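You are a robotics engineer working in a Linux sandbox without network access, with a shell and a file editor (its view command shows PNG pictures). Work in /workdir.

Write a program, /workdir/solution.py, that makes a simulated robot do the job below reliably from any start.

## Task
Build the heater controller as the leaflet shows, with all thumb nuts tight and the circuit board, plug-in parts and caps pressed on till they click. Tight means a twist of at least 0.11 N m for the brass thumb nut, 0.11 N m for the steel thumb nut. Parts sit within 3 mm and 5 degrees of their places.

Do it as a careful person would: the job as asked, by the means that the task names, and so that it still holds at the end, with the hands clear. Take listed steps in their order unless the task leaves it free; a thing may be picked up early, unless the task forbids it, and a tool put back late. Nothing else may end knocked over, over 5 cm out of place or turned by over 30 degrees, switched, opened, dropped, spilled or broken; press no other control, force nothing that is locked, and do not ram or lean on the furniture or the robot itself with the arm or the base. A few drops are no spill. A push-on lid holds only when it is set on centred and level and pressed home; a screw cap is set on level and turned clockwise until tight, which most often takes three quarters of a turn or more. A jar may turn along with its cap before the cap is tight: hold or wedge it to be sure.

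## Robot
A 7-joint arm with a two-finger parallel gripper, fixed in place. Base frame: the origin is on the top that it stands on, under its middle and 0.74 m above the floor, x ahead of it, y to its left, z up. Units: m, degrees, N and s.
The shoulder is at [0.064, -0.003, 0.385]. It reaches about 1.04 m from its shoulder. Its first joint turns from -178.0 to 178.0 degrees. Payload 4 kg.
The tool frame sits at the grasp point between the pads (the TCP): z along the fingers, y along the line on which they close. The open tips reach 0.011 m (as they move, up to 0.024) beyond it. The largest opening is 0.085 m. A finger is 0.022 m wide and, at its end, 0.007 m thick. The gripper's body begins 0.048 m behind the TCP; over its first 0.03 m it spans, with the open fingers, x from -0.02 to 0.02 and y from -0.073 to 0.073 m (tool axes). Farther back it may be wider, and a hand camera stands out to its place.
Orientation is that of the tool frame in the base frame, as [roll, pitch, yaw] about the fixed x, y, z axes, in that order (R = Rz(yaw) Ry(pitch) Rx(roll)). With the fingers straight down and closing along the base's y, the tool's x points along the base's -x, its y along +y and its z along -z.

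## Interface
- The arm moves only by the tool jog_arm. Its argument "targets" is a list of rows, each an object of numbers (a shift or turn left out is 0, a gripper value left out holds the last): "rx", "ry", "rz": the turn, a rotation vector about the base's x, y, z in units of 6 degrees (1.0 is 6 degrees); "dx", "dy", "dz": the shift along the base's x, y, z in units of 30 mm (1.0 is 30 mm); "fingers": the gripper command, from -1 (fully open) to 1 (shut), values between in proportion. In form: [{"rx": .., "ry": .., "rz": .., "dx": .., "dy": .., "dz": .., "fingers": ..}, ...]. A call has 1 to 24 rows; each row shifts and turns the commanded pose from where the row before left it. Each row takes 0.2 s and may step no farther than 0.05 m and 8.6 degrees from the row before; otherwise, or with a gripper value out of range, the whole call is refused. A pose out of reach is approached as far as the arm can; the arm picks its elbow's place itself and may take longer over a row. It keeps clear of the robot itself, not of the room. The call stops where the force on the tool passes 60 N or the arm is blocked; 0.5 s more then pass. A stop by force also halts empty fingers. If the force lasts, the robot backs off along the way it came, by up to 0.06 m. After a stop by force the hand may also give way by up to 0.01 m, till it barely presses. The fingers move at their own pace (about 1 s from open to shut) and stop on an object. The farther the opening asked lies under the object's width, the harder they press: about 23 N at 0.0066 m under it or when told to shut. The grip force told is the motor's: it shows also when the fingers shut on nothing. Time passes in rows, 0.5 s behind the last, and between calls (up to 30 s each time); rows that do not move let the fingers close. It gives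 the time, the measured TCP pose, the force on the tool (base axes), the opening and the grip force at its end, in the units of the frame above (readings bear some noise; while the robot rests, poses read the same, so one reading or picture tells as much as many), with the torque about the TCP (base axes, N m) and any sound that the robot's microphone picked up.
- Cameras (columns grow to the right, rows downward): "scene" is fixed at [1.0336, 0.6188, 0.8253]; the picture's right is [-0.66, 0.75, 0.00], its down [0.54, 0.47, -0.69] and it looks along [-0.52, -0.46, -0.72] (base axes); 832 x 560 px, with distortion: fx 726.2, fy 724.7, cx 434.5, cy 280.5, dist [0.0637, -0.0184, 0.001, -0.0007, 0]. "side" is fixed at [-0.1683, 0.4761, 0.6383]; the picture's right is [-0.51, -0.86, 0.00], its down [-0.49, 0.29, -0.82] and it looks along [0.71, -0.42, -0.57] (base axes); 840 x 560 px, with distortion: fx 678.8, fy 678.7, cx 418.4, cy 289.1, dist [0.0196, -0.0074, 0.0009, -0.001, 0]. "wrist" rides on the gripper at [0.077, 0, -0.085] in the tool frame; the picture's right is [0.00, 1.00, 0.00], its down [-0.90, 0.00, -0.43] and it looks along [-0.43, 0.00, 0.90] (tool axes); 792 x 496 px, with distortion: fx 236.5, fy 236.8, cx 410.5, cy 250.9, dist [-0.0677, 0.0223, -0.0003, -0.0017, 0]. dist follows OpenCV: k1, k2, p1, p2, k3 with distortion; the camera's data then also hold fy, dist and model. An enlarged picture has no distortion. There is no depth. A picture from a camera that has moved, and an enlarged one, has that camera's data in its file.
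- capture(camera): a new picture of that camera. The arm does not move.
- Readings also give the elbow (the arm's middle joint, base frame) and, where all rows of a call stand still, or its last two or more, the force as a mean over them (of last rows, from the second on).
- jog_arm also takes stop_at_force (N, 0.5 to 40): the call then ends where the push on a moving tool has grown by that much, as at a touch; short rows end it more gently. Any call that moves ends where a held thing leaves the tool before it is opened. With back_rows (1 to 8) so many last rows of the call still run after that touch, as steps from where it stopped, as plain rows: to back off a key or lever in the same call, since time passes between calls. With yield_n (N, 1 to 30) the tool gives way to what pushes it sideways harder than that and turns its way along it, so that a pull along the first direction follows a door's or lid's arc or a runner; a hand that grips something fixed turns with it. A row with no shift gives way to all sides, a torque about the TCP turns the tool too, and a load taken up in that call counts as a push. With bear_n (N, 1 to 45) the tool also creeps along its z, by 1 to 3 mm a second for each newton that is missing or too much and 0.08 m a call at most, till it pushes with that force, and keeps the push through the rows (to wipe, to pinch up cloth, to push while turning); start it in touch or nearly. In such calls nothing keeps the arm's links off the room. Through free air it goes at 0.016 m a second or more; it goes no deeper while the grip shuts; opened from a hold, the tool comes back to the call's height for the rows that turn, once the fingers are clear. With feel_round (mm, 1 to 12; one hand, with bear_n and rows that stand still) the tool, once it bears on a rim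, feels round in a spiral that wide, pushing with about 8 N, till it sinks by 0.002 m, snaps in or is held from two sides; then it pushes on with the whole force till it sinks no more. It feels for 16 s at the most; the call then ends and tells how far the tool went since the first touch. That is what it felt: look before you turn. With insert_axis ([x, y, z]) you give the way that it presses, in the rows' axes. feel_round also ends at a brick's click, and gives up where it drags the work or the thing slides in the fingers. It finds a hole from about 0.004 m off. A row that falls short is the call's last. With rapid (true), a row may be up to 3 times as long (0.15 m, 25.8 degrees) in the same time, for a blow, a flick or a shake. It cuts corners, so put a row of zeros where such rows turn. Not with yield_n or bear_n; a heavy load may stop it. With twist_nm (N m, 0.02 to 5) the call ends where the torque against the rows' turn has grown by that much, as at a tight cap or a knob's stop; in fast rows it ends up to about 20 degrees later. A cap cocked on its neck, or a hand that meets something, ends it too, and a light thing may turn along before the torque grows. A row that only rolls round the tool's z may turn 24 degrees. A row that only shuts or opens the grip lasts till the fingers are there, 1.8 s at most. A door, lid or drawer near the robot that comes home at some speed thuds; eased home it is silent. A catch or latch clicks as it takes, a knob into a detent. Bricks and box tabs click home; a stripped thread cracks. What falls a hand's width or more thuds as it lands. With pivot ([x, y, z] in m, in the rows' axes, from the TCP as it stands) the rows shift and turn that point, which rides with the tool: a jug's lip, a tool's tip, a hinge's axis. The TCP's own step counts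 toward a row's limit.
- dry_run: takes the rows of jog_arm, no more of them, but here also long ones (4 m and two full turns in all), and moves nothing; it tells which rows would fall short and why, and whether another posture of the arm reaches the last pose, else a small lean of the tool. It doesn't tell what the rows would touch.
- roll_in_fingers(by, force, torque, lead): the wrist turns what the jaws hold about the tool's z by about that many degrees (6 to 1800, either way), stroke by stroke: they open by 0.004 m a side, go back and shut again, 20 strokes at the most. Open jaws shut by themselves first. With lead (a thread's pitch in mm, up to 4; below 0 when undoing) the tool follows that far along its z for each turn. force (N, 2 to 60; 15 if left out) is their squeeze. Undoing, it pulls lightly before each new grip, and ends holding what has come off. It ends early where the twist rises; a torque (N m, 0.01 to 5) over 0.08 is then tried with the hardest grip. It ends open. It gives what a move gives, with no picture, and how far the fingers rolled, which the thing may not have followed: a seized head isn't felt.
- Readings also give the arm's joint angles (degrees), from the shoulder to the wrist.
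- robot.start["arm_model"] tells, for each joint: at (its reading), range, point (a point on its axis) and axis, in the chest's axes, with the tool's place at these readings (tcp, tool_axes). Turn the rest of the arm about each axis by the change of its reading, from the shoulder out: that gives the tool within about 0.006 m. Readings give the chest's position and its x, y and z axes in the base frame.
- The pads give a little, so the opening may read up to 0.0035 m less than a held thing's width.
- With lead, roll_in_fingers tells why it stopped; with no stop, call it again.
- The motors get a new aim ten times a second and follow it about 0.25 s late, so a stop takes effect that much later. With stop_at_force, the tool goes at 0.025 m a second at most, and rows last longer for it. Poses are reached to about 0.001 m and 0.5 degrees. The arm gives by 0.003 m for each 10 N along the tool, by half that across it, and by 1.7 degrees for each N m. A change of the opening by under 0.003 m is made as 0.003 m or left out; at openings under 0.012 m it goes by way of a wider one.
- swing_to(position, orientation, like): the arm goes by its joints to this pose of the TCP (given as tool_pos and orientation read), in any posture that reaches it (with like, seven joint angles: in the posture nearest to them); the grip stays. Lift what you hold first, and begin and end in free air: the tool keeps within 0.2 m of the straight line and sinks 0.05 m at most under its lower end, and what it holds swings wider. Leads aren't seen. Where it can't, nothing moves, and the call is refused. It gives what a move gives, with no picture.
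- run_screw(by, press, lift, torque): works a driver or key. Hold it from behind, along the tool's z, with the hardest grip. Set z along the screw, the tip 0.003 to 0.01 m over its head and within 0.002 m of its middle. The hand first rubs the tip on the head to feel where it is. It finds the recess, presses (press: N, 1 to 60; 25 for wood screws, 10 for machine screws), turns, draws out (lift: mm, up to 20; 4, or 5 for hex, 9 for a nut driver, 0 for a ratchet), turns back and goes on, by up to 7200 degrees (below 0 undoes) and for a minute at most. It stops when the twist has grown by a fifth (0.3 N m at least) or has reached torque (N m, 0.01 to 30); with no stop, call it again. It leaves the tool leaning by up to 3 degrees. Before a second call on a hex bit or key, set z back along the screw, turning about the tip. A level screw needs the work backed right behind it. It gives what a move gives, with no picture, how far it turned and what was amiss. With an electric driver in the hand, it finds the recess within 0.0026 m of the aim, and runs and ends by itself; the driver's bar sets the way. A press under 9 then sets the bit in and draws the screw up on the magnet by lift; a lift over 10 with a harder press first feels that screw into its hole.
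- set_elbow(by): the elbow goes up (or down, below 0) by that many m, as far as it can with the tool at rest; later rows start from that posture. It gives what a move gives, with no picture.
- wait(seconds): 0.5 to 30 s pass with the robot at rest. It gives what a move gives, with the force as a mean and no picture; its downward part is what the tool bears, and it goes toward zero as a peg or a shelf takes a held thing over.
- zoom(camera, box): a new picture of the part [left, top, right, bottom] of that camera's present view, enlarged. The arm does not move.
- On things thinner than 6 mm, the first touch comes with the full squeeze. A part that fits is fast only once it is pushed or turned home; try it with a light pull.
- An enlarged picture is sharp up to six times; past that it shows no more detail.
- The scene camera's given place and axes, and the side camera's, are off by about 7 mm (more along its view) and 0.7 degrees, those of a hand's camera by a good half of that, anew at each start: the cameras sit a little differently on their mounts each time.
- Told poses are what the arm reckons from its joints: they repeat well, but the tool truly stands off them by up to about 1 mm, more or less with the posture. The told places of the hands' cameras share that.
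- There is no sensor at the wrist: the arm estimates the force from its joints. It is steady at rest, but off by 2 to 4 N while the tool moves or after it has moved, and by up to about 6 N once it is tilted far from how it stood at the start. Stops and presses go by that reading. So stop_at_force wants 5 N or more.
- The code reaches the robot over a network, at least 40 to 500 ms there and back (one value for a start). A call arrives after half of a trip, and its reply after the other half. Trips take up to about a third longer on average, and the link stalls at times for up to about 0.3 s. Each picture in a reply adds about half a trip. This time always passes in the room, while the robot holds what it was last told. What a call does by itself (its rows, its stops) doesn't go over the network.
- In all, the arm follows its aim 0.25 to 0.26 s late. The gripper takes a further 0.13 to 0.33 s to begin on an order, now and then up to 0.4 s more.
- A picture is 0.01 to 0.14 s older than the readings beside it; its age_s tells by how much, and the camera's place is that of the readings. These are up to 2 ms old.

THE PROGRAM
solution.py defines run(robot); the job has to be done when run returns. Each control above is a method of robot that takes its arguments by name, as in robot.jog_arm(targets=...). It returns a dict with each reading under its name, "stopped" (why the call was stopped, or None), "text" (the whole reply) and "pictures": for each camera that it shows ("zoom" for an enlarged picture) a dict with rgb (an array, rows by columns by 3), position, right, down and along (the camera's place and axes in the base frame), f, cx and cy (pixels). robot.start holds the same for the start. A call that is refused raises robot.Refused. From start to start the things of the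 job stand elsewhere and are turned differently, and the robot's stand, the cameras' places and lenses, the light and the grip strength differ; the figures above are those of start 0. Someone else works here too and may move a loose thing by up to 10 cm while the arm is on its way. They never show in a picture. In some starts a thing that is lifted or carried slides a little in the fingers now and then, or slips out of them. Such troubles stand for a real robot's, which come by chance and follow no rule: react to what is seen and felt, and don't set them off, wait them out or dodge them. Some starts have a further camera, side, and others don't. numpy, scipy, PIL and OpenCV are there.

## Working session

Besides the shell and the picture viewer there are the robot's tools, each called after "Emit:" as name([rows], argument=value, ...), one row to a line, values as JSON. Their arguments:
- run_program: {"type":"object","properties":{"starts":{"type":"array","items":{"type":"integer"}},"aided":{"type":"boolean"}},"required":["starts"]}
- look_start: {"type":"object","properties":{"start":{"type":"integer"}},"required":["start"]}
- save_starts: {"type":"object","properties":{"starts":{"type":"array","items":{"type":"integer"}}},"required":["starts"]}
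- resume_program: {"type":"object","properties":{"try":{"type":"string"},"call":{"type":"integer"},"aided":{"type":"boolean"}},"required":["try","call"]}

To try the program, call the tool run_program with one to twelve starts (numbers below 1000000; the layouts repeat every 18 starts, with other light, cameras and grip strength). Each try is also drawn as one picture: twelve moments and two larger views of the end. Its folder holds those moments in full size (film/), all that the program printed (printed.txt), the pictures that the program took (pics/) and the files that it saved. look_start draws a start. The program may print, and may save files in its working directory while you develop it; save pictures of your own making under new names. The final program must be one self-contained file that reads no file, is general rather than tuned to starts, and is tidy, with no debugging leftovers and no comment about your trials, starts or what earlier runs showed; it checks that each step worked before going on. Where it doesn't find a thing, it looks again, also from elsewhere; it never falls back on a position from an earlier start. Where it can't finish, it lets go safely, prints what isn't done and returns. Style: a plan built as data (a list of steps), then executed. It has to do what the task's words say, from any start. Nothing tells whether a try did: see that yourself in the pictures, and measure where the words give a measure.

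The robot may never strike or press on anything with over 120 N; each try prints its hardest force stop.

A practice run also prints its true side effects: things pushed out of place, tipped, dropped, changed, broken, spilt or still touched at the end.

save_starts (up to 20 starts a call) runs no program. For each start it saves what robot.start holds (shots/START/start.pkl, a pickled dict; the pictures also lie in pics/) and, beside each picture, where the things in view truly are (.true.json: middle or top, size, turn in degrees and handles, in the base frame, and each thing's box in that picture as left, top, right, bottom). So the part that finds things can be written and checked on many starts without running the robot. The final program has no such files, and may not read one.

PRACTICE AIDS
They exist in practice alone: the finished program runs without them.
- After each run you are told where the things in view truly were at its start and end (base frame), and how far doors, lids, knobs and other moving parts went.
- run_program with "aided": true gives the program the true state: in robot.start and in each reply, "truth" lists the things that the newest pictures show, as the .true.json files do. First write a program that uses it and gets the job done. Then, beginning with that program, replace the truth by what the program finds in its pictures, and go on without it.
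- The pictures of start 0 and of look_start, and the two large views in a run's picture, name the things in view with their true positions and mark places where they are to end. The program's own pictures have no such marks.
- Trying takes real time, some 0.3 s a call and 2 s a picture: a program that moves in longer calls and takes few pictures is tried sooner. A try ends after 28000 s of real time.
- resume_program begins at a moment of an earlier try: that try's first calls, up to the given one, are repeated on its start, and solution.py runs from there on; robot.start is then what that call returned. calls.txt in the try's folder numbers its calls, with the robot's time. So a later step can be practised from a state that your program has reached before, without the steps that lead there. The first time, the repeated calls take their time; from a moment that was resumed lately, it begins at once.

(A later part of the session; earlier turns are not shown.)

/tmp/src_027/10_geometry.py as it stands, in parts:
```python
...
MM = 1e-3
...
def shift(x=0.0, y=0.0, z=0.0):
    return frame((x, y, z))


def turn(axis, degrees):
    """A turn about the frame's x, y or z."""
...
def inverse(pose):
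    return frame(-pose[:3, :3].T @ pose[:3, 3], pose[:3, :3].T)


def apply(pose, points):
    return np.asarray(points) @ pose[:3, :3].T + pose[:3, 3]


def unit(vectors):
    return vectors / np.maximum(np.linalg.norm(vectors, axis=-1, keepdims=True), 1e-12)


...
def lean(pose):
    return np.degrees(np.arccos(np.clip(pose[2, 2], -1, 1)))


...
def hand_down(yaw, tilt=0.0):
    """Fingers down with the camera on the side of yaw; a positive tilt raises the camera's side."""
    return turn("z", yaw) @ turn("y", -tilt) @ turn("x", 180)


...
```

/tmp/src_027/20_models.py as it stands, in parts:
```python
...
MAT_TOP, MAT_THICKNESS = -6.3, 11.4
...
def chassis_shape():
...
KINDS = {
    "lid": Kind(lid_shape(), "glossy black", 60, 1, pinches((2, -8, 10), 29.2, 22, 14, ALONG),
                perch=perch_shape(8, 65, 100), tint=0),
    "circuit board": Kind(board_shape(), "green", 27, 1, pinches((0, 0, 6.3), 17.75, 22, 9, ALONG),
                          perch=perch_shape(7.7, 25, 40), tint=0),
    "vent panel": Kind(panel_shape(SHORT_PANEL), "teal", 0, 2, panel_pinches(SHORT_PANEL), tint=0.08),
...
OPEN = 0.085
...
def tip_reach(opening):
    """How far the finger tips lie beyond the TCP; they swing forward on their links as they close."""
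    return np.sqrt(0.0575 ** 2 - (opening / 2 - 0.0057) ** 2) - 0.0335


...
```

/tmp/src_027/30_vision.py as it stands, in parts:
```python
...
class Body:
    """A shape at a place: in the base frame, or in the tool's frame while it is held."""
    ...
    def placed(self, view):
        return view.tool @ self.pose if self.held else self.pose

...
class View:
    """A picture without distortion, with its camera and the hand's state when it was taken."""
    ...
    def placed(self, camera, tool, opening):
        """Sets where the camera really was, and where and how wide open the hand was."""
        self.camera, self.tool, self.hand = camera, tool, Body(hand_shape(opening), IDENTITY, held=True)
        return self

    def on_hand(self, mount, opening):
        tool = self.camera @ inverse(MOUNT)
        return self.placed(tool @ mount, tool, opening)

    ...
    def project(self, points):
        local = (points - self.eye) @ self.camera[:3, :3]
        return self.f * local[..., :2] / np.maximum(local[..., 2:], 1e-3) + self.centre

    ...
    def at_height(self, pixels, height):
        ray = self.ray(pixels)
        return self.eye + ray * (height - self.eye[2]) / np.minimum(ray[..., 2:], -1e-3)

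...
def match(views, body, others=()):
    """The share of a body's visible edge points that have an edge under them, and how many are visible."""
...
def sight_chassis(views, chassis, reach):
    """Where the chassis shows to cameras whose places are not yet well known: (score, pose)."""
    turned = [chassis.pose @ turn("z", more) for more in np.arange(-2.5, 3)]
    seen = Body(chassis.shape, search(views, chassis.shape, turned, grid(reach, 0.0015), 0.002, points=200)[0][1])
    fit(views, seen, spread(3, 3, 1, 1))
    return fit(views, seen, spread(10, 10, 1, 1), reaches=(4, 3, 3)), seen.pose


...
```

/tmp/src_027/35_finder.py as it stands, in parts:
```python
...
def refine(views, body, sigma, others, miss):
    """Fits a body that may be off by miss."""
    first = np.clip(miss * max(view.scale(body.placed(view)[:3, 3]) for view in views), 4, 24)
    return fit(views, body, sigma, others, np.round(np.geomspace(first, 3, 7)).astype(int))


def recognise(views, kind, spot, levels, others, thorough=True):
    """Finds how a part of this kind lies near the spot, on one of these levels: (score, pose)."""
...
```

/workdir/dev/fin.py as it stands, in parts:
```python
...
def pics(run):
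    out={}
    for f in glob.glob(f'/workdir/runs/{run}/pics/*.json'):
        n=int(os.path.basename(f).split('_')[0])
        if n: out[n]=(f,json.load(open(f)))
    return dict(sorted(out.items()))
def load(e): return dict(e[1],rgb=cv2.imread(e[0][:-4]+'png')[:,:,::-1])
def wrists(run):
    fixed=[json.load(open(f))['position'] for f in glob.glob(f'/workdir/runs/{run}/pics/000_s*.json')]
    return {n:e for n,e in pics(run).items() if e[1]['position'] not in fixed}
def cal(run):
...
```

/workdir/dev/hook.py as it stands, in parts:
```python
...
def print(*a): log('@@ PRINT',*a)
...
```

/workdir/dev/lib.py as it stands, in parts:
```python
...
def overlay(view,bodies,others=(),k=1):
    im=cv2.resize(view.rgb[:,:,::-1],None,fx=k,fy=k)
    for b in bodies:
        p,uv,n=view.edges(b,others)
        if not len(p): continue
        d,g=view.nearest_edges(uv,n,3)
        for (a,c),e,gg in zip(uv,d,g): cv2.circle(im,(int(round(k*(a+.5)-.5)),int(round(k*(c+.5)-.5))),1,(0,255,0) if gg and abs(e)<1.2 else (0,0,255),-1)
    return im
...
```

View /tmp/sheet.png

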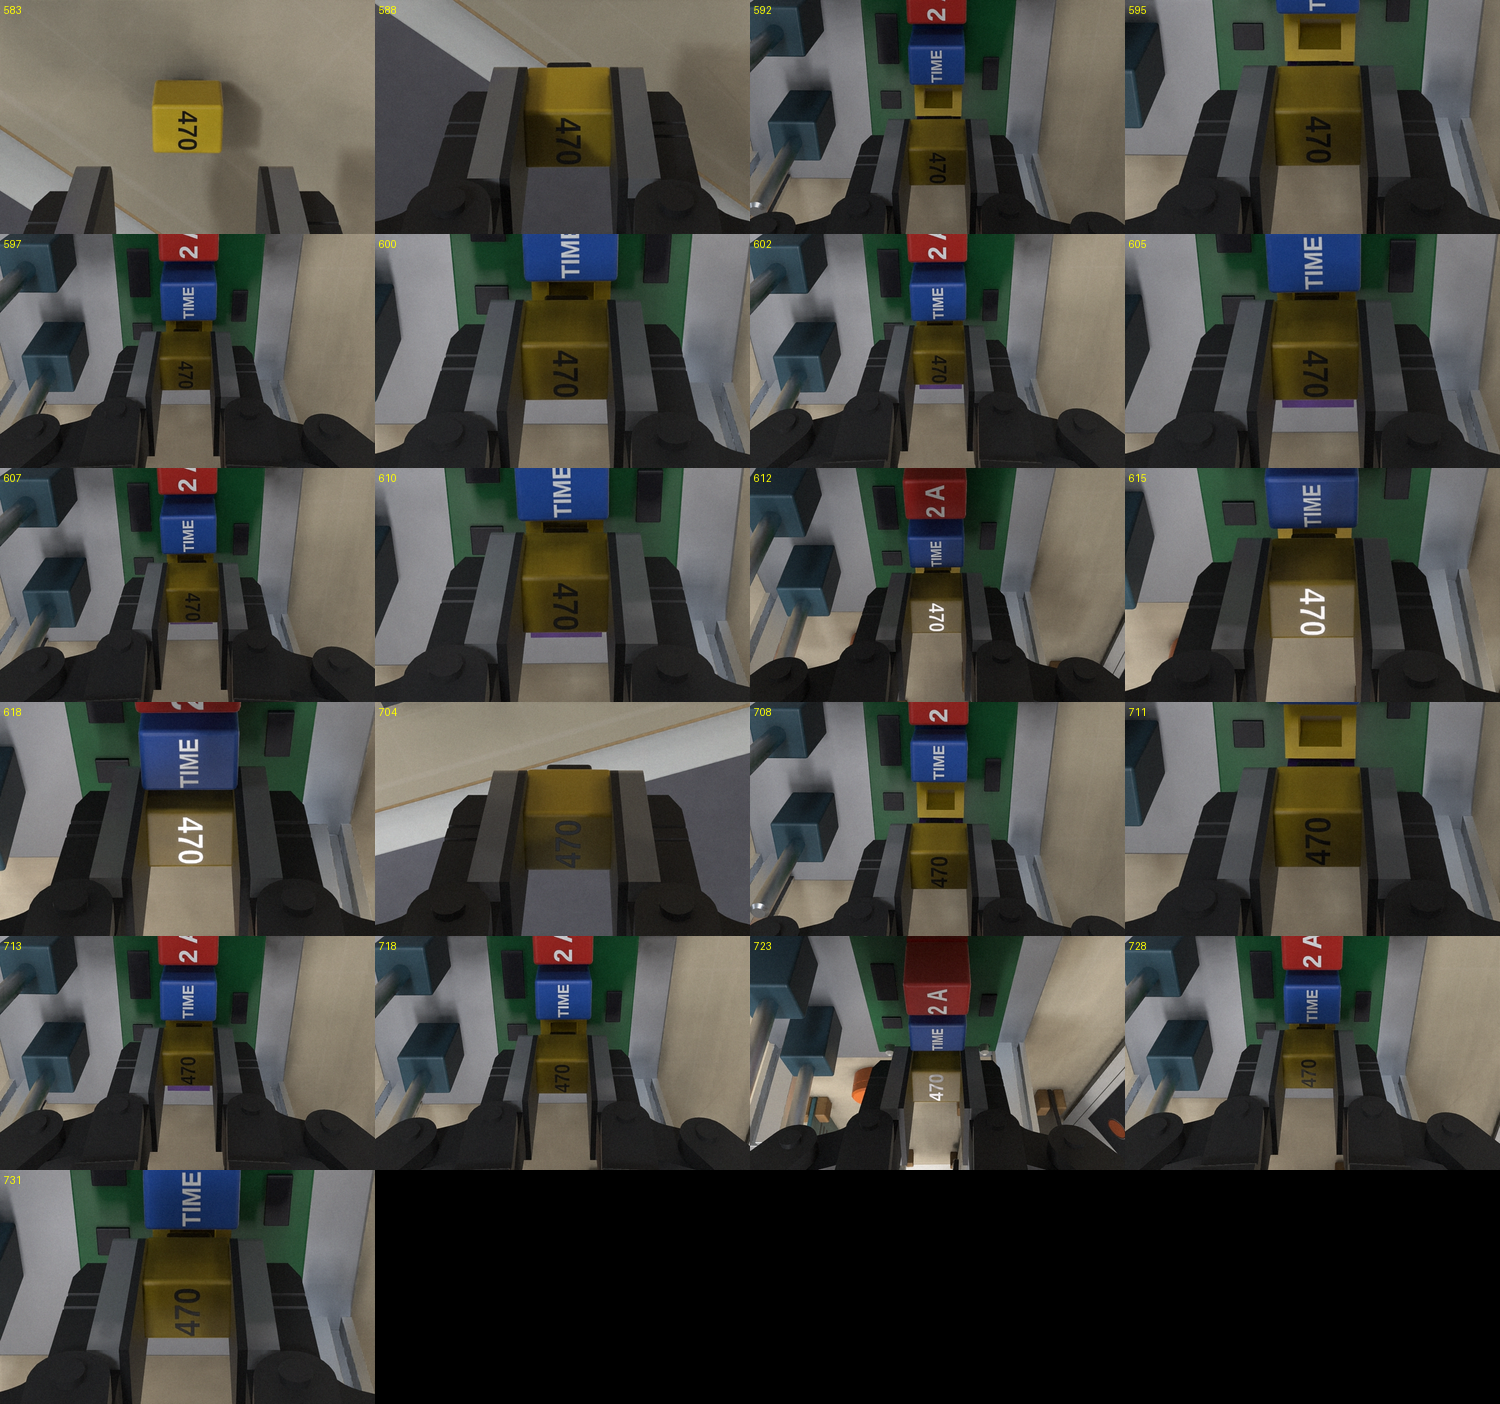

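```bash
cd /workdir; cat src/30_vision.py; cat dev/lib.py | head -40
```

```text
# ------------------------------------------------------------------------------------------ seeing

@dataclass(eq=False)
class Body:
    """A shape at a place: in the base frame, or in the tool's frame while it is held."""
    shape: Shape
    pose: np.ndarray
    held: bool = False

    def placed(self, view):
        return view.tool @ self.pose if self.held else self.pose

    @property
    def corners(self):
        return apply(self.pose, self.shape.corners)

    @property
    def middle(self):
        return apply(self.pose, self.shape.middle)

    def clashes(self, others):
        """Whether much of this body lies inside the others."""
        return np.mean(gaps(apply(self.pose, self.shape.core), others) < 0) > 0.25


def gaps(points, bodies):
    """Each point's distance from the nearest of the bodies; below zero inside."""
    return np.min([body.shape.distance(apply(inverse(body.pose), points)) for body in bodies], axis=0)


class View:
    """A picture without distortion, with its camera and the hand's state when it was taken."""
    WAYS = 8

    def __init__(self, picture):
        axes = np.column_stack([picture["right"], picture["down"], picture["along"]])
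        self.camera = frame(picture["position"], Rotation.from_matrix(axes).as_matrix())
        self.f, self.centre = float(picture["f"]), np.array([picture["cx"], picture["cy"]])
        self.rgb = np.ascontiguousarray(picture["rgb"])
        if picture.get("dist") is not None:
            lens = np.array([[self.f, 0, picture["cx"]], [0, picture.get("fy", self.f), picture["cy"]], [0, 0, 1]])
            ideal = np.array([[self.f, 0, picture["cx"]], [0, self.f, picture["cy"]], [0, 0, 1]])
            self.rgb = cv2.undistort(self.rgb, lens, np.array(picture["dist"], float), None, ideal)
        self.size = np.array(self.rgb.shape[1::-1])
        self.image = cv2.GaussianBlur(np.sqrt(self.rgb.astype(np.float32) + 8) * 22, (0, 0), 0.9)
        self.tool = self.hand = None
        self._evidence = {}

    def placed(self, camera, tool, opening):
        """Sets where the camera really was, and where and how wide open the hand was."""
        self.camera, self.tool, self.hand = camera, tool, Body(hand_shape(opening), IDENTITY, held=True)
        return self

    def on_hand(self, mount, opening):
        tool = self.camera @ inverse(MOUNT)
        return self.placed(tool @ mount, tool, opening)

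    @property
    def eye(self):
        return self.camera[:3, 3]

    def project(self, points):
        local = (points - self.eye) @ self.camera[:3, :3]
        return self.f * local[..., :2] / np.maximum(local[..., 2:], 1e-3) + self.centre

    def inside(self, pixels, border=4):
        return np.all((pixels > border) & (pixels < self.size - 1 - border), axis=-1)

    def ray(self, pixels):
        flat = (np.asarray(pixels, float) - self.centre) / self.f
        return np.concatenate([flat, np.ones_like(flat[..., :1])], axis=-1) @ self.camera[:3, :3].T

    def at_height(self, pixels, height):
        ray = self.ray(pixels)
        return self.eye + ray * (height - self.eye[2]) / np.minimum(ray[..., 2:], -1e-3)

    def scale(self, point):
        """Pixels to the metre at that point."""
        return self.f / max((point - self.eye) @ self.camera[:3, 2], 0.02)

    def sample(self, image, pixels):
        pixels = pixels.astype(np.float32)
        return cv2.remap(image, pixels[..., 0], pixels[..., 1], cv2.INTER_LINEAR, borderMode=cv2.BORDER_REPLICATE)

    def unhidden(self, points, others):
        clear = np.ones(len(points), bool)
        if len(points):
            sight = np.linspace(points.mean(0), self.eye, 12)
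            width = np.abs(points - sight[0]).max() * 1.7 + np.linalg.norm(sight[1] - sight[0]) / 2
            for other, grown in others:
                back = inverse(other.placed(self))
                if (np.abs(apply(back, sight) - other.shape.middle) < other.shape.half + width).all(1).any():
                    clear &= ~other.shape.hides(apply(back, points), apply(back, self.eye), grown)
        return clear

    def edges(self, body, others=(), stride=1):
        """A body's visible edge points, their pixels and their normals in the picture."""
        pose = body.placed(self)
        points, directions, facing = body.shape.outline(apply(inverse(pose), self.eye))
        points, directions = apply(pose, points[facing][::stride]), directions[facing][::stride] @ pose[:3, :3].T
        pixels = self.project(points)
        tangents = self.project(points + MM * directions) - pixels
        keep = self.inside(pixels) & (np.linalg.norm(tangents, axis=1) > 0.25 * MM * self.scale(pose[:3, 3]))
        if not self.hand or body.shape is not self.hand.shape:
            screens = [(body, -0.3 * MM)] + [(other, -0.1 * MM) for other in others if other is not body]
            screens += [(self.hand, (0.25 if body.held else 1.2) * MM)] if self.hand else []
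            keep[keep] = self.unhidden(points[keep], screens)
        return points[keep], pixels[keep], unit(tangents[keep])[:, ::-1] * (-1, 1)

    def nearest_edges(self, pixels, normals, reach):
        """How far along each normal the picture has an edge, and whether it has one."""
        offsets = np.arange(-reach - 2, reach + 3, dtype=float)
        lines = pixels[:, None] + offsets[:, None] * normals[:, None]
        sideways = 1.5 * normals[:, None, ::-1] * (-1, 1)
        left, middle, right = (self.sample(self.image, lines + k * sideways) for k in (-1, 0, 1))
        profile = (left + middle + right) / 3
        strength = np.linalg.norm(profile[:, 2:] - profile[:, :-2], axis=2) / 2
        askew = np.linalg.norm(right - left, axis=2)[:, 2:-2] / 3
        before, here, after = strength[:, :-2], strength[:, 1:-1], strength[:, 2:]
        peak = (here > before) & (here >= after) & (here > 2.2) & (here > 1.3 * askew)
        offsets = offsets[2:-2] + 0.5 * (before - after) / np.where(peak, before - 2 * here + after, -1e3)
        merit = np.where(peak, np.sqrt(here) * np.exp(-2 * (offsets / reach) ** 2), 0)
        best = np.arange(len(pixels)), merit.argmax(1)
        return offsets[best], merit[best] > 0

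    def evidence(self, slack):
        """For each way that an edge may run, how well one shows within slack pixels of each pixel."""
        if slack not in self._evidence:
            dx, dy = (cv2.Sobel(self.image, cv2.CV_32F, *order, scale=1 / 8) for order in ((1, 0), (0, 1)))
            xx, yy, xy = (dx * dx).sum(2), (dy * dy).sum(2), (dx * dy).sum(2)
            disc = cv2.getStructuringElement(cv2.MORPH_ELLIPSE, (2 * (slack // 2) + 1,) * 2)
            maps = []
            for angle in np.arange(self.WAYS) * np.pi / self.WAYS:
                c, s = float(np.cos(angle)), float(np.sin(angle))
                across = np.maximum(c * c * xx + 2 * c * s * xy + s * s * yy, 0)
                strength = np.sqrt(across) - 1.7 * np.sqrt(np.maximum(xx + yy - across, 0))
                level = cv2.dilate(np.clip((strength - 1.2) / 4, 0, 1), disc)
                maps.append(cv2.GaussianBlur(level, (0, 0), max(0.5, slack / 3)))
            self._evidence[slack] = np.uint8(255 * np.array(maps) * np.pad(np.ones(self.size[::-1] - 2), 1))
        return self._evidence[slack]


def spread(sideways, upward, tilt, twist):
    """How far a pose may be off (mm, mm, degrees, degrees), as a sigma for each of its six ways."""
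    return np.r_[np.array([sideways, sideways, upward]) * MM, np.radians([tilt, tilt, twist])]


def search(views, shape, poses, shifts, slack, others=(), held=False, points=110):
    """Tries each pose at each shift. Gives (score, pose) with each pose's best shift, the best first."""
    results = []
    for pose in poses:
        total, count = np.zeros(len(shifts)), 0
        for view in views:
            body = Body(shape, pose, held)
            places, _, normals = view.edges(body, others, stride=max(1, len(shape.edges) // (2 * points)))
            local = np.float32((places - view.eye) @ view.camera[:3, :3]).T[:, None]
            steps = np.float32((shifts @ view.tool[:3, :3].T if held else shifts) @ view.camera[:3, :3]).T[:, :, None]
            x, y, depth = local + steps
            u, v = (np.clip(np.int32(view.f * each / depth + float(centre + 0.5)), 0, size - 1)
                    for each, centre, size in zip((x, y), view.centre, view.size))
            ways = np.round(np.arctan2(normals[:, 1], normals[:, 0]) * View.WAYS / np.pi).astype(int) % View.WAYS
            maps = view.evidence(int(np.clip(2 * round(slack * view.scale(body.placed(view)[:3, 3]) / 2), 2, 12)))
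            total += maps.take((ways * view.size[1] + v) * view.size[0] + u).sum(1) / 255
            count += len(places)
        results.append((total.max() / (count + 12 * len(views)), shift(*shifts[total.argmax()]) @ pose))
    return sorted(results, key=lambda result: -result[0])


def grid(radius, step, heights=(0.0,)):
    line = np.arange(-round(radius / step), round(radius / step) + 1) * step
    return lattice(line, line, heights)


def edge_equations(view, body, others, reach):
    """Each seen edge point's miss in pixels, and its gradient against a shift of the point."""
    points, pixels, normals = view.edges(body, others)
    if not len(points):
        return points, points, np.zeros(0), 0
    offsets, found = view.nearest_edges(pixels, normals, reach)
    local = (points - view.eye) @ view.camera[:3, :3]
    slope = np.column_stack([normals, -np.sum(normals * local[:, :2], 1) / local[:, 2]]) * view.f / local[:, 2:]
    return points[found], (slope @ view.camera[:3, :3].T)[found], offsets[found], len(points)


def lever(points, gradients, pose, outer):
    """Gradients against a nudge of pose, whose outer frame stands at outer."""
    return np.hstack([gradients @ outer[:3, :3], np.cross(points - (outer @ pose)[:3, 3], gradients) @ outer[:3, :3]])


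def solve(rows, misses, drift, sigma, width):
    """A robust least-squares step that also pulls back towards the first guess."""
    step, prior = np.zeros(len(sigma)), 1.5 ** 2 / sigma ** 2
    for _ in range(5):
        weights = 1 / (1 + ((misses - rows @ step) / width) ** 2)
        step = np.linalg.solve(rows.T @ (rows * weights[:, None]) + np.diag(prior),
                               rows.T @ (weights * misses) - prior * drift)
    return step


def match(views, body, others=()):
    """The share of a body's visible edge points that have an edge under them, and how many are visible."""
    hits = total = 0
    for view in views:
        _, _, misses, count = edge_equations(view, body, others, 3)
        allowed = np.clip(0.3 * MM * view.scale(body.placed(view)[:3, 3]), 1.0, 2.5)
        hits, total = hits + np.sum(np.abs(misses) < allowed), total + count
    return hits / (total + 8), total


def fit(views, body, sigma, others=(), reaches=(10, 8, 6, 4, 3, 3), anchor=None):
    """Moves the body's pose onto the edges in the pictures and tells how well it matches."""
    anchor = body.pose if anchor is None else anchor
    for reach in reaches:
        rows, misses = [], []
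        for view in views:
            points, gradients, miss, _ = edge_equations(view, body, others, reach)
            rows.append(lever(points, gradients, body.pose, view.tool if body.held else IDENTITY))
            misses.append(miss)
        step = solve(np.vstack(rows), np.concatenate(misses), difference(body.pose, anchor), sigma, reach / 4)
        body.pose = nudged(body.pose, step)
    return match(views, body, others)[0]


def sight_chassis(views, chassis, reach):
    """Where the chassis shows to cameras whose places are not yet well known: (score, pose)."""
    turned = [chassis.pose @ turn("z", more) for more in np.arange(-2.5, 3)]
    seen = Body(chassis.shape, search(views, chassis.shape, turned, grid(reach, 0.0015), 0.002, points=200)[0][1])
    fit(views, seen, spread(3, 3, 1, 1))
    return fit(views, seen, spread(10, 10, 1, 1), reaches=(4, 3, 3)), seen.pose


def calibrate(views, finger_views, chassis, seen):
    """Finds how the hand camera really sits, from the chassis as each view has seen it and from the pads."""
    anchor = chassis.pose

    def disagreement(step):
        correction, pose = nudged(MOUNT, step[:6]) @ inverse(MOUNT), nudged(anchor, step[6:])
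        misses = [difference(view.tool @ correction @ inverse(view.tool) @ each, pose) / spread(0.3, 0.6, 0.3, 0.1)
                  for view, each in zip(views, seen)]
        return np.concatenate(misses + [step / np.r_[spread(4, 4, 0.5, 0.5), spread(20, 2, 0.15, 5)]])

    step = least_squares(disagreement, np.zeros(12), x_scale=1e-3, loss="soft_l1").x
    mount, chassis.pose = nudged(MOUNT, step[:6]), nudged(anchor, step[6:])
    sigma = np.r_[spread(4, 4, 0.5, 0.5), spread(20, 2, 0.03, 5), np.tile(spread(0.04, 0.04, 0.01, 0.01), len(views))]
    slips = np.zeros((len(views), 6))
    for round_, reach in enumerate((8, 8, 6, 6, 6, 4, 3, 3)):
        if round_ == 3:
            depths, fingers = np.arange(-6, 6, 0.25) * MM, finger_views[0].hand.shape
            depth = max(depths, key=lambda z: match(finger_views, Body(fingers, shift(z=z), True))[0])
            mount, chassis.pose = shift(z=-depth) @ mount, shift(z=depth) @ chassis.pose
        rows, misses = [], []
        for index, view in enumerate(views + finger_views):
            on_chassis = index < len(views)
            view.camera = (nudged(view.tool, slips[index]) if on_chassis else view.tool) @ mount
            points, gradients, miss, _ = edge_equations(view, chassis if on_chassis else view.hand, (), reach)
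            row = np.zeros((len(miss), len(sigma)))
            row[:, :6] = -lever(points, gradients, mount, view.tool)
            if on_chassis:
                row[:, 6:12] = lever(points, gradients, chassis.pose, IDENTITY)
                row[:, 12 + 6 * index:18 + 6 * index] = -lever(points, gradients, view.tool, IDENTITY)
            rows.append(row)
            misses.append(miss)
        drift = np.r_[difference(mount, MOUNT), difference(chassis.pose, anchor), slips.ravel()]
        step = solve(np.vstack(rows), np.concatenate(misses), drift, sigma, reach / 4)
        mount, chassis.pose = nudged(mount, step[:6]), nudged(chassis.pose, step[6:12])
        slips += step[12:].reshape(-1, 6)
    for view in views + finger_views:
        view.camera = view.tool @ mount
    return mount


def find_chassis(view):
    """Looks for a grey plate on the yellowish mat, then tests the chassis' edges there: (score, pose)."""
    cell, height, shape = 5 * MM, (MAT_THICKNESS - MAT_TOP) * MM, chassis_shape()
    xs, ys = np.meshgrid(np.arange(-0.5, 1.0, cell), np.arange(-1.0, 1.0, cell))
    pixels = view.project(np.dstack([xs, ys, np.full_like(xs, height)]))
    logs = np.log(view.sample(view.rgb, pixels).astype(np.float32) + 10)
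    yellowness = np.clip((logs[..., 0] + logs[..., 1]) / 2 - logs[..., 2], -0.2, 0.45)
    x, y = np.meshgrid(*[np.arange(-30, 31) * cell] * 2)
    yaws, responses = np.arange(0, 180, 5), []
    for c, s in zip(np.cos(np.radians(yaws)), np.sin(np.radians(yaws))):
        outside = np.maximum(np.abs(c * x + s * y) - 0.095, np.abs(c * y - s * x) - 0.065)
        plate, ring = outside < 0, (outside > 0) & (outside < 0.03)
        responses.append(cv2.filter2D(yellowness, -1, ring / ring.sum() - plate / plate.sum()))
    responses = np.array(responses) * (view.inside(pixels, 30) & (np.hypot(xs, ys) < 0.8))
    poses = []
    for _ in range(5):
        k, row, column = np.unravel_index(responses.argmax(), responses.shape)
        responses[:, max(row - 16, 0):row + 16, max(column - 16, 0):column + 16] = 0
        poses += [shift(xs[row, column], ys[row, column], height) @ turn("z", yaws[k] + flip + more)
                  for flip in (0, 180) for more in (-10, -5, 0, 5, 10)]
    results = [(0.0, poses[0])]
    for _, pose in search([view], shape, poses, grid(0.018, 0.003), 0.004, points=200)[:6]:
        body = Body(shape, pose)
        fit([view], body, spread(10, 8, 0.7, 4), reaches=(5, 4, 3, 3))
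        score, count = match([view], body)
        results.append((score * min(1.0, count / 400), body.pose))
    return max(results, key=lambda result: result[0])
import glob, pickle, sys, json, time
for f in sorted(glob.glob('/workdir/src/*.py')): exec(compile(open(f).read(),f,'exec'))
def _truth(s):
    out=[]
    for c in ('scene','side','wrist'):
        try: T=json.load(open(f'/workdir/shots/{s}/pics/000_{c}.true.json'))['things']
        except FileNotFoundError: continue
        for t in T:
            if not any(t['name']==o['name'] and t['centre']==o['centre'] for o in out): out.append(t)
    return out
def matpose(s):
    lid=[t for t in _truth(s) if 'lid' in t['name']][0]; a=round(wrapped(lid['yaw']-180)/45)*45
    return shift(*lid['centre'][:2])@turn('z',a)@shift(-0.76,0.045)
def true_chassis(s): return matpose(s)@shift(0.522,-0.010,0.0177)
def start(s): return pickle.load(open(f'/workdir/shots/{s}/start.pkl','rb'))
def overlay(view,bodies,others=(),k=1):
    im=cv2.resize(view.rgb[:,:,::-1],None,fx=k,fy=k)
    for b in bodies:
        p,uv,n=view.edges(b,others)
        if not len(p): continue
        d,g=view.nearest_edges(uv,n,3)
        for (a,c),e,gg in zip(uv,d,g): cv2.circle(im,(int(round(k*(a+.5)-.5)),int(round(k*(c+.5)-.5))),1,(0,255,0) if gg and abs(e)<1.2 else (0,0,255),-1)
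    return im
import os
def runviews(d,mount=None):
    ps=sorted((f for f in glob.glob(d+'/pics/*.png') if not os.path.basename(f).startswith('000_')),key=lambda f:int(os.path.basename(f).split('_')[0]))
    vs=sorted(glob.glob(d+'/v[0-9]*.pkl')); out={}
    assert len(ps)>=len(vs),(len(ps),len(vs))
    for a,b in zip(ps[len(ps)-len(vs):],vs): out[int(os.path.basename(b)[1:5])]=(a,b)
    return out
def loadview(ab,mount=None):
    p=pickle.load(open(ab[1],'rb')); p['rgb']=cv2.imread(ab[0])[:,:,::-1]; w=min(p['width'] or 0,OPEN)
    if p.get('outlook') is not None: return View(p).placed(p['outlook'],p['tool'],w)
    return View(p).on_hand(p['mount'] if mount is None else mount,w)
SURV={0:'runs/006_start0',**{s:f'runs/007_start{s}' for s in (1,2,3,4,7,8,9,10,11,13,14,15)}}
def survey(s):
    ch,m=pickle.load(open(SURV[s]+'/cal.pkl','rb')); return ch,m,[loadview(x,m) for x in list(runviews(SURV[s]).values())[6:14]]
class Fake:
    def __init__(s,st):
        s.start=dict(st); s.start['pictures']={n:dict(q,rgb=np.zeros(q['rgb'],np.uint8)) for n,q in st['pictures'].items()}
```

```bash
cd /workdir; export OMP_NUM_THREADS=1 OPENBLAS_NUM_THREADS=1; cat > dev/t_plug118.py <<'E'
exec(open('/workdir/dev/fin.py').read())
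run='028_start118'
ch,m,cv=cal(run)
A=pics(run)
W=wrists(run)
def desc(T):
    r=Rotation.from_matrix(T[:3,:3]).as_euler('xyz',degrees=True); return np.round(T[:3,3]*1000,2), np.round(r,1)
for n in (588,595,600,605,610,615,618,704,711,716,721,726,731,734):
    if n not in W: print(n,'-'); continue
    v=View(load(W[n])).on_hand(m,0.0172)
    print(n,'tool in chassis',*desc(inverse(ch)@v.tool),'lean',round(180-lean(v.tool),1))
shape=KINDS['yellow plug'].shape
for n in (588,595,600,605,610,615,704,711,716,721,726,731):
    v=View(load(W[n])).on_hand(m,0.0172)
    best=[]
    for tilt in np.arange(-30,31,3):
        row=[]
        for z in (28,30,32,34):
          for x in (-2,0,2):
            g=shift(x*MM,0,z*MM)@hand_down(0,0)
            pivot=shift(z=tip_reach(0.0172)-0.007)
            b=Body(shape,pivot@turn('y',tilt)@inverse(pivot)@inverse(g),held=True)
            s=refine([v],b,np.r_[np.array([1.0,.2,.3])*MM,np.radians([.5,2,.5])]/2,[],0.001)
            row.append((s,b.pose))
        best.append(max(row,key=lambda r:r[0]))
    best.sort(key=lambda r:-r[0])
    print(n,' | '.join('%.2f x%.1f z%.1f t%.0f n%d'%(s,inverse(p)[0,3]*1000,inverse(p)[2,3]*1000,desc(inverse(p))[1][1],match([v],Body(shape,p,True))[1]) for s,p in best[:6]))
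E
python3 dev/t_plug118.py; grep -n "def refine" -A16 src/35_finder.py
```

```text
588 tool in chassis [-49.56 154.93 115.01] [179.6  -0.  -50.4] lean 0.4
595 tool in chassis [-44.44 -19.73  66.97] [-179.8    0.7   -0.4] lean 0.7
600 tool in chassis [-45.58 -18.26  50.54] [179.5   0.8  -0.4] lean 0.9
605 tool in chassis [-42.88 -19.25  50.54] [179.7   0.4  -0.9] lean 0.5
610 tool in chassis [-43.44 -19.77  51.77] [ 1.793e+02 -1.000e-01 -9.000e-01] lean 0.7
615 tool in chassis [-35.63 -19.37  57.9 ] [179.6  15.2  -0.8] lean 15.2
618 tool in chassis [-35.06 -19.4   48.58] [179.6  15.2  -0.8] lean 15.2
704 tool in chassis [-48.41 158.66 114.92] [-1.798e+02 -1.000e-01 -1.091e+02] lean 0.2
711 tool in chassis [-45.54 -19.69  66.75] [-179.8    0.8   -0.4] lean 0.8
716 tool in chassis [-43.38 -19.28  49.02] [1.799e+02 9.000e-01 1.000e-01] lean 0.9
721 tool in chassis [-45.05 -18.73  51.89] [178.9   2.2  -0.3] lean 2.4
726 tool in chassis [-35.88 -18.65  52.07] [179.   28.5  -0.2] lean 28.4
731 tool in chassis [-41.53 -18.55  50.72] [ 1.795e+02  4.500e+00 -1.000e-01] lean 4.5
734 -
588 0.80 x-0.3 z32.0 t2 n36 | 0.79 x-0.6 z32.0 t1 n35 | 0.67 x-4.0 z31.9 t-8 n35 | 0.67 x-4.8 z27.8 t-6 n35 | 0.64 x-7.8 z29.0 t-17 n31 | 0.64 x-6.3 z31.4 t-15 n28
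595 0.81 x-2.3 z30.0 t-0 n35 | 0.78 x-0.2 z32.0 t2 n37 | 0.72 x-2.7 z30.0 t-2 n35 | 0.71 x8.1 z32.8 t21 n41 | 0.71 x8.7 z32.5 t23 n41 | 0.67 x7.0 z29.5 t30 n43
600 0.79 x-2.3 z30.0 t-0 n35 | 0.77 x-0.2 z32.0 t2 n36 | 0.74 x3.8 z33.9 t9 n39 | 0.74 x3.0 z33.7 t7 n38 | 0.70 x4.8 z33.8 t12 n39 | 0.69 x9.0 z32.4 t24 n41
605 0.79 x-2.7 z30.0 t-2 n35 | 0.79 x-2.4 z30.0 t-0 n35 | 0.78 x0.6 z32.0 t5 n37 | 0.76 x3.4 z34.0 t8 n38 | 0.76 x-0.2 z32.0 t2 n37 | 0.70 x-3.8 z31.9 t-8 n35
610 0.79 x-2.4 z30.0 t-1 n35 | 0.79 x5.0 z33.8 t12 n39 | 0.79 x5.7 z33.6 t14 n39 | 0.77 x-2.0 z30.0 t1 n35 | 0.72 x-1.4 z32.0 t-3 n35 | 0.71 x7.2 z30.5 t27 n43
615 0.79 x-2.3 z30.0 t-0 n35 | 0.74 x-2.1 z30.0 t1 n35 | 0.73 x8.8 z32.5 t24 n41 | 0.72 x3.9 z33.9 t9 n39 | 0.72 x4.6 z33.8 t11 n39 | 0.72 x2.9 z33.8 t8 n38
704 0.79 x-2.5 z30.0 t0 n35 | 0.79 x-2.4 z30.0 t1 n35 | 0.70 x3.6 z33.6 t10 n39 | 0.70 x5.5 z33.6 t14 n39 | 0.68 x4.3 z33.4 t12 n39 | 0.67 x2.7 z33.7 t7 n37
711 0.81 x-2.3 z30.0 t1 n35 | 0.79 x-2.2 z30.0 t1 n35 | 0.78 x0.5 z31.8 t6 n37 | 0.78 x0.9 z32.0 t7 n37 | 0.70 x6.0 z30.3 t26 n42 | 0.70 x-2.9 z33.8 t-7 n35
716 0.78 x-0.3 z31.9 t3 n37 | 0.77 x-2.5 z30.0 t0 n35 | 0.77 x4.0 z33.4 t11 n39 | 0.72 x1.5 z31.7 t9 n39 | 0.70 x-2.4 z32.0 t-3 n35 | 0.69 x-6.6 z29.7 t-30 n28
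721 0.79 x-2.3 z30.0 t1 n35 | 0.77 x5.6 z33.6 t15 n39 | 0.74 x3.4 z33.6 t9 n39 | 0.74 x-2.4 z30.0 t0 n35 | 0.72 x-5.8 z29.0 t-21 n28 | 0.71 x0.5 z32.0 t5 n37
726 0.81 x-1.4 z33.9 t-8 n35 | 0.78 x-4.3 z31.4 t-14 n28 | 0.78 x-3.4 z31.6 t-12 n28 | 0.78 x-3.0 z31.8 t-10 n28 | 0.75 x-6.3 z27.4 t-17 n28 | 0.67 x-4.7 z32.8 t-22 n28
731 0.81 x-2.5 z30.0 t-0 n35 | 0.78 x0.2 z31.9 t5 n37 | 0.78 x0.4 z31.8 t6 n37 | 0.76 x1.0 z32.0 t7 n37 | 0.72 x-7.3 z25.4 t-31 n28 | 0.71 x5.9 z30.4 t26 n41
135:def refine(views, body, sigma, others, miss):
136-    """Fits a body that may be off by miss."""
137-    first = np.clip(miss * max(view.scale(body.placed(view)[:3, 3]) for view in views), 4, 24)
138-    return fit(views, body, sigma, others, np.round(np.geomspace(first, 3, 7)).astype(int))
139-
140-
141-def recognise(views, kind, spot, levels, others, thorough=True):
142-    """Finds how a part of this kind lies near the spot, on one of these levels: (score, pose)."""
143-    eye = min((view.eye for view in views), key=lambda eye: np.linalg.norm(eye[:2] - spot[:2]))
144-    step, reach = np.clip(0.17 / kind.shape.radius, 3, 15), 0.006 + 0.3 * kind.shape.radius
145-    rests = distinct([turn("z", yaw) @ turn(*rest) for rest in kind.rests for yaw in np.arange(0, 360, step)],
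146-                     kind.symmetry, step / 2)
147-    poses = [standing_at(kind, rotation, spot, level, eye) for level in levels for rotation in rests]
148-    score, pose = best_fit(views, kind, poses, reach, others, 5)
149-    if thorough and score < (0.75 if kind.is_small else 0.6):
150-        middle = apply(pose, kind.shape.middle)
151-        for level in {min(levels), max(levels)}:
```

```bash
cd /workdir; export OMP_NUM_THREADS=1 OPENBLAS_NUM_THREADS=1; cat >> dev/fin.py <<'E'
def fixedname(run,e):
    for f in glob.glob(f'/workdir/runs/{run}/pics/000_s*.json'):
        if json.load(open(f))['position']==e[1]['position']: return os.path.basename(f)[4:-5]
def outlooks(run):
    f=f'/tmp/out_{run}.pkl'
    if not os.path.exists(f):
        ch,m,cv=cal(run); A=list(pics(run).items()); first=list(wrists(run))[5]; out={}
        by={}
        for n,e in A:
            if n<first and fixedname(run,e): by.setdefault(fixedname(run,e),[]).append(e)
        for name,es in by.items():
            vs=[View(load(e)) for e in es]; cam=vs[0].camera
            vs=[v.placed(cam,t.tool,0.06) for v,t in zip(vs[1:],cv)]
            s,pose=sight_chassis(vs,Body(chassis_shape(),ch),0.04); out[name]=ch@inverse(pose)@cam; print(name,s)
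        pickle.dump(out,open(f,'wb'))
    return pickle.load(open(f,'rb'))
def desc(T):
    r=Rotation.from_matrix(T[:3,:3]).as_euler('xyz',degrees=True); return 'x%.2f y%.2f z%.2f t%.1f'%(*(T[:3,3]*1000),r[1])
E
cat > dev/t_plug118.py <<'E'
exec(open('/workdir/dev/fin.py').read())
run='028_start118'
ch,m,cv=cal(run); O=outlooks(run); A=pics(run); W=wrists(run)
kind=KINDS['yellow plug']; shape=kind.shape
# pose at rest from the two close-ups, then tool at grip
vs=[View(load(W[n])).on_hand(m,OPEN) for n in (578,580)]+[View(load(W[583])).on_hand(m,0.03)]
spot=vs[2].at_height(vs[2].size/2,ch[2,3]+0.006)
s,p=recognise(vs,kind,spot,[ch[2,3]+MAT_TOP*MM],[]); print('rest',s,desc(inverse(ch)@p), 'tool before',desc(inverse(p)@vs[2].tool))
v=View(load(W[588])).on_hand(m,0.0172); print('lifted',desc(inverse(p)@v.tool))
ims=[]
for n in (595,600,605,610,615):
    v=View(load(W[n])).on_hand(m,0.0172)
    b=Body(shape,inverse(shift(-2.3*MM,0,30*MM)@hand_down(0,0)),True)
    sight=unit(b.middle-m[:3,3])
    row=[cv2.resize(overlay(v,[b],k=1),(500,320))]
    for k in (n-2,n-1):
        name=fixedname(run,A[k]); o=View(load(A[k])).placed(O[name],v.tool,0.0172)
        print(n,name,'dot %.2f'%(sight@unit(-apply(inverse(v.tool),o.eye))),match([o],b))
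        c=o.project(apply(v.tool,b.middle)).astype(int); im=overlay(o,[b],k=4); c=c*4
        im=np.pad(im,((200,200),(300,300),(0,0)))[c[1]+40:c[1]+360,c[0]+50:c[0]+550]; row.append(im)
    ims.append(np.hstack(row))
cv2.imwrite('/tmp/sheet.png',np.vstack(ims[:3]+ims[4:]))
E
python3 dev/t_plug118.py
```

```text
scene 0.8583955223880597
side 0.8252816497995036
rest 0.75 x-48.82 y152.81 z-4.62 t-1.2 tool before x3.89 y-0.80 z74.19 t-1.2
lifted x4.55 y-0.10 z119.57 t-1.2
595 scene dot 0.27 (np.float64(0.0), 6)
595 side dot 0.88 (np.float64(0.0), 25)
600 scene dot 0.29 (np.float64(0.0), 6)
600 side dot 0.89 (np.float64(0.0), 24)
605 scene dot 0.29 (np.float64(0.0), 6)
605 side dot 0.89 (np.float64(0.2727272727272727), 25)
610 scene dot 0.30 (np.float64(0.0), 6)
610 side dot 0.89 (np.float64(0.0), 25)
615 scene dot 0.08 (np.float64(0.047619047619047616), 13)
615 side dot 0.90 (np.float64(0.21428571428571427), 20)
```

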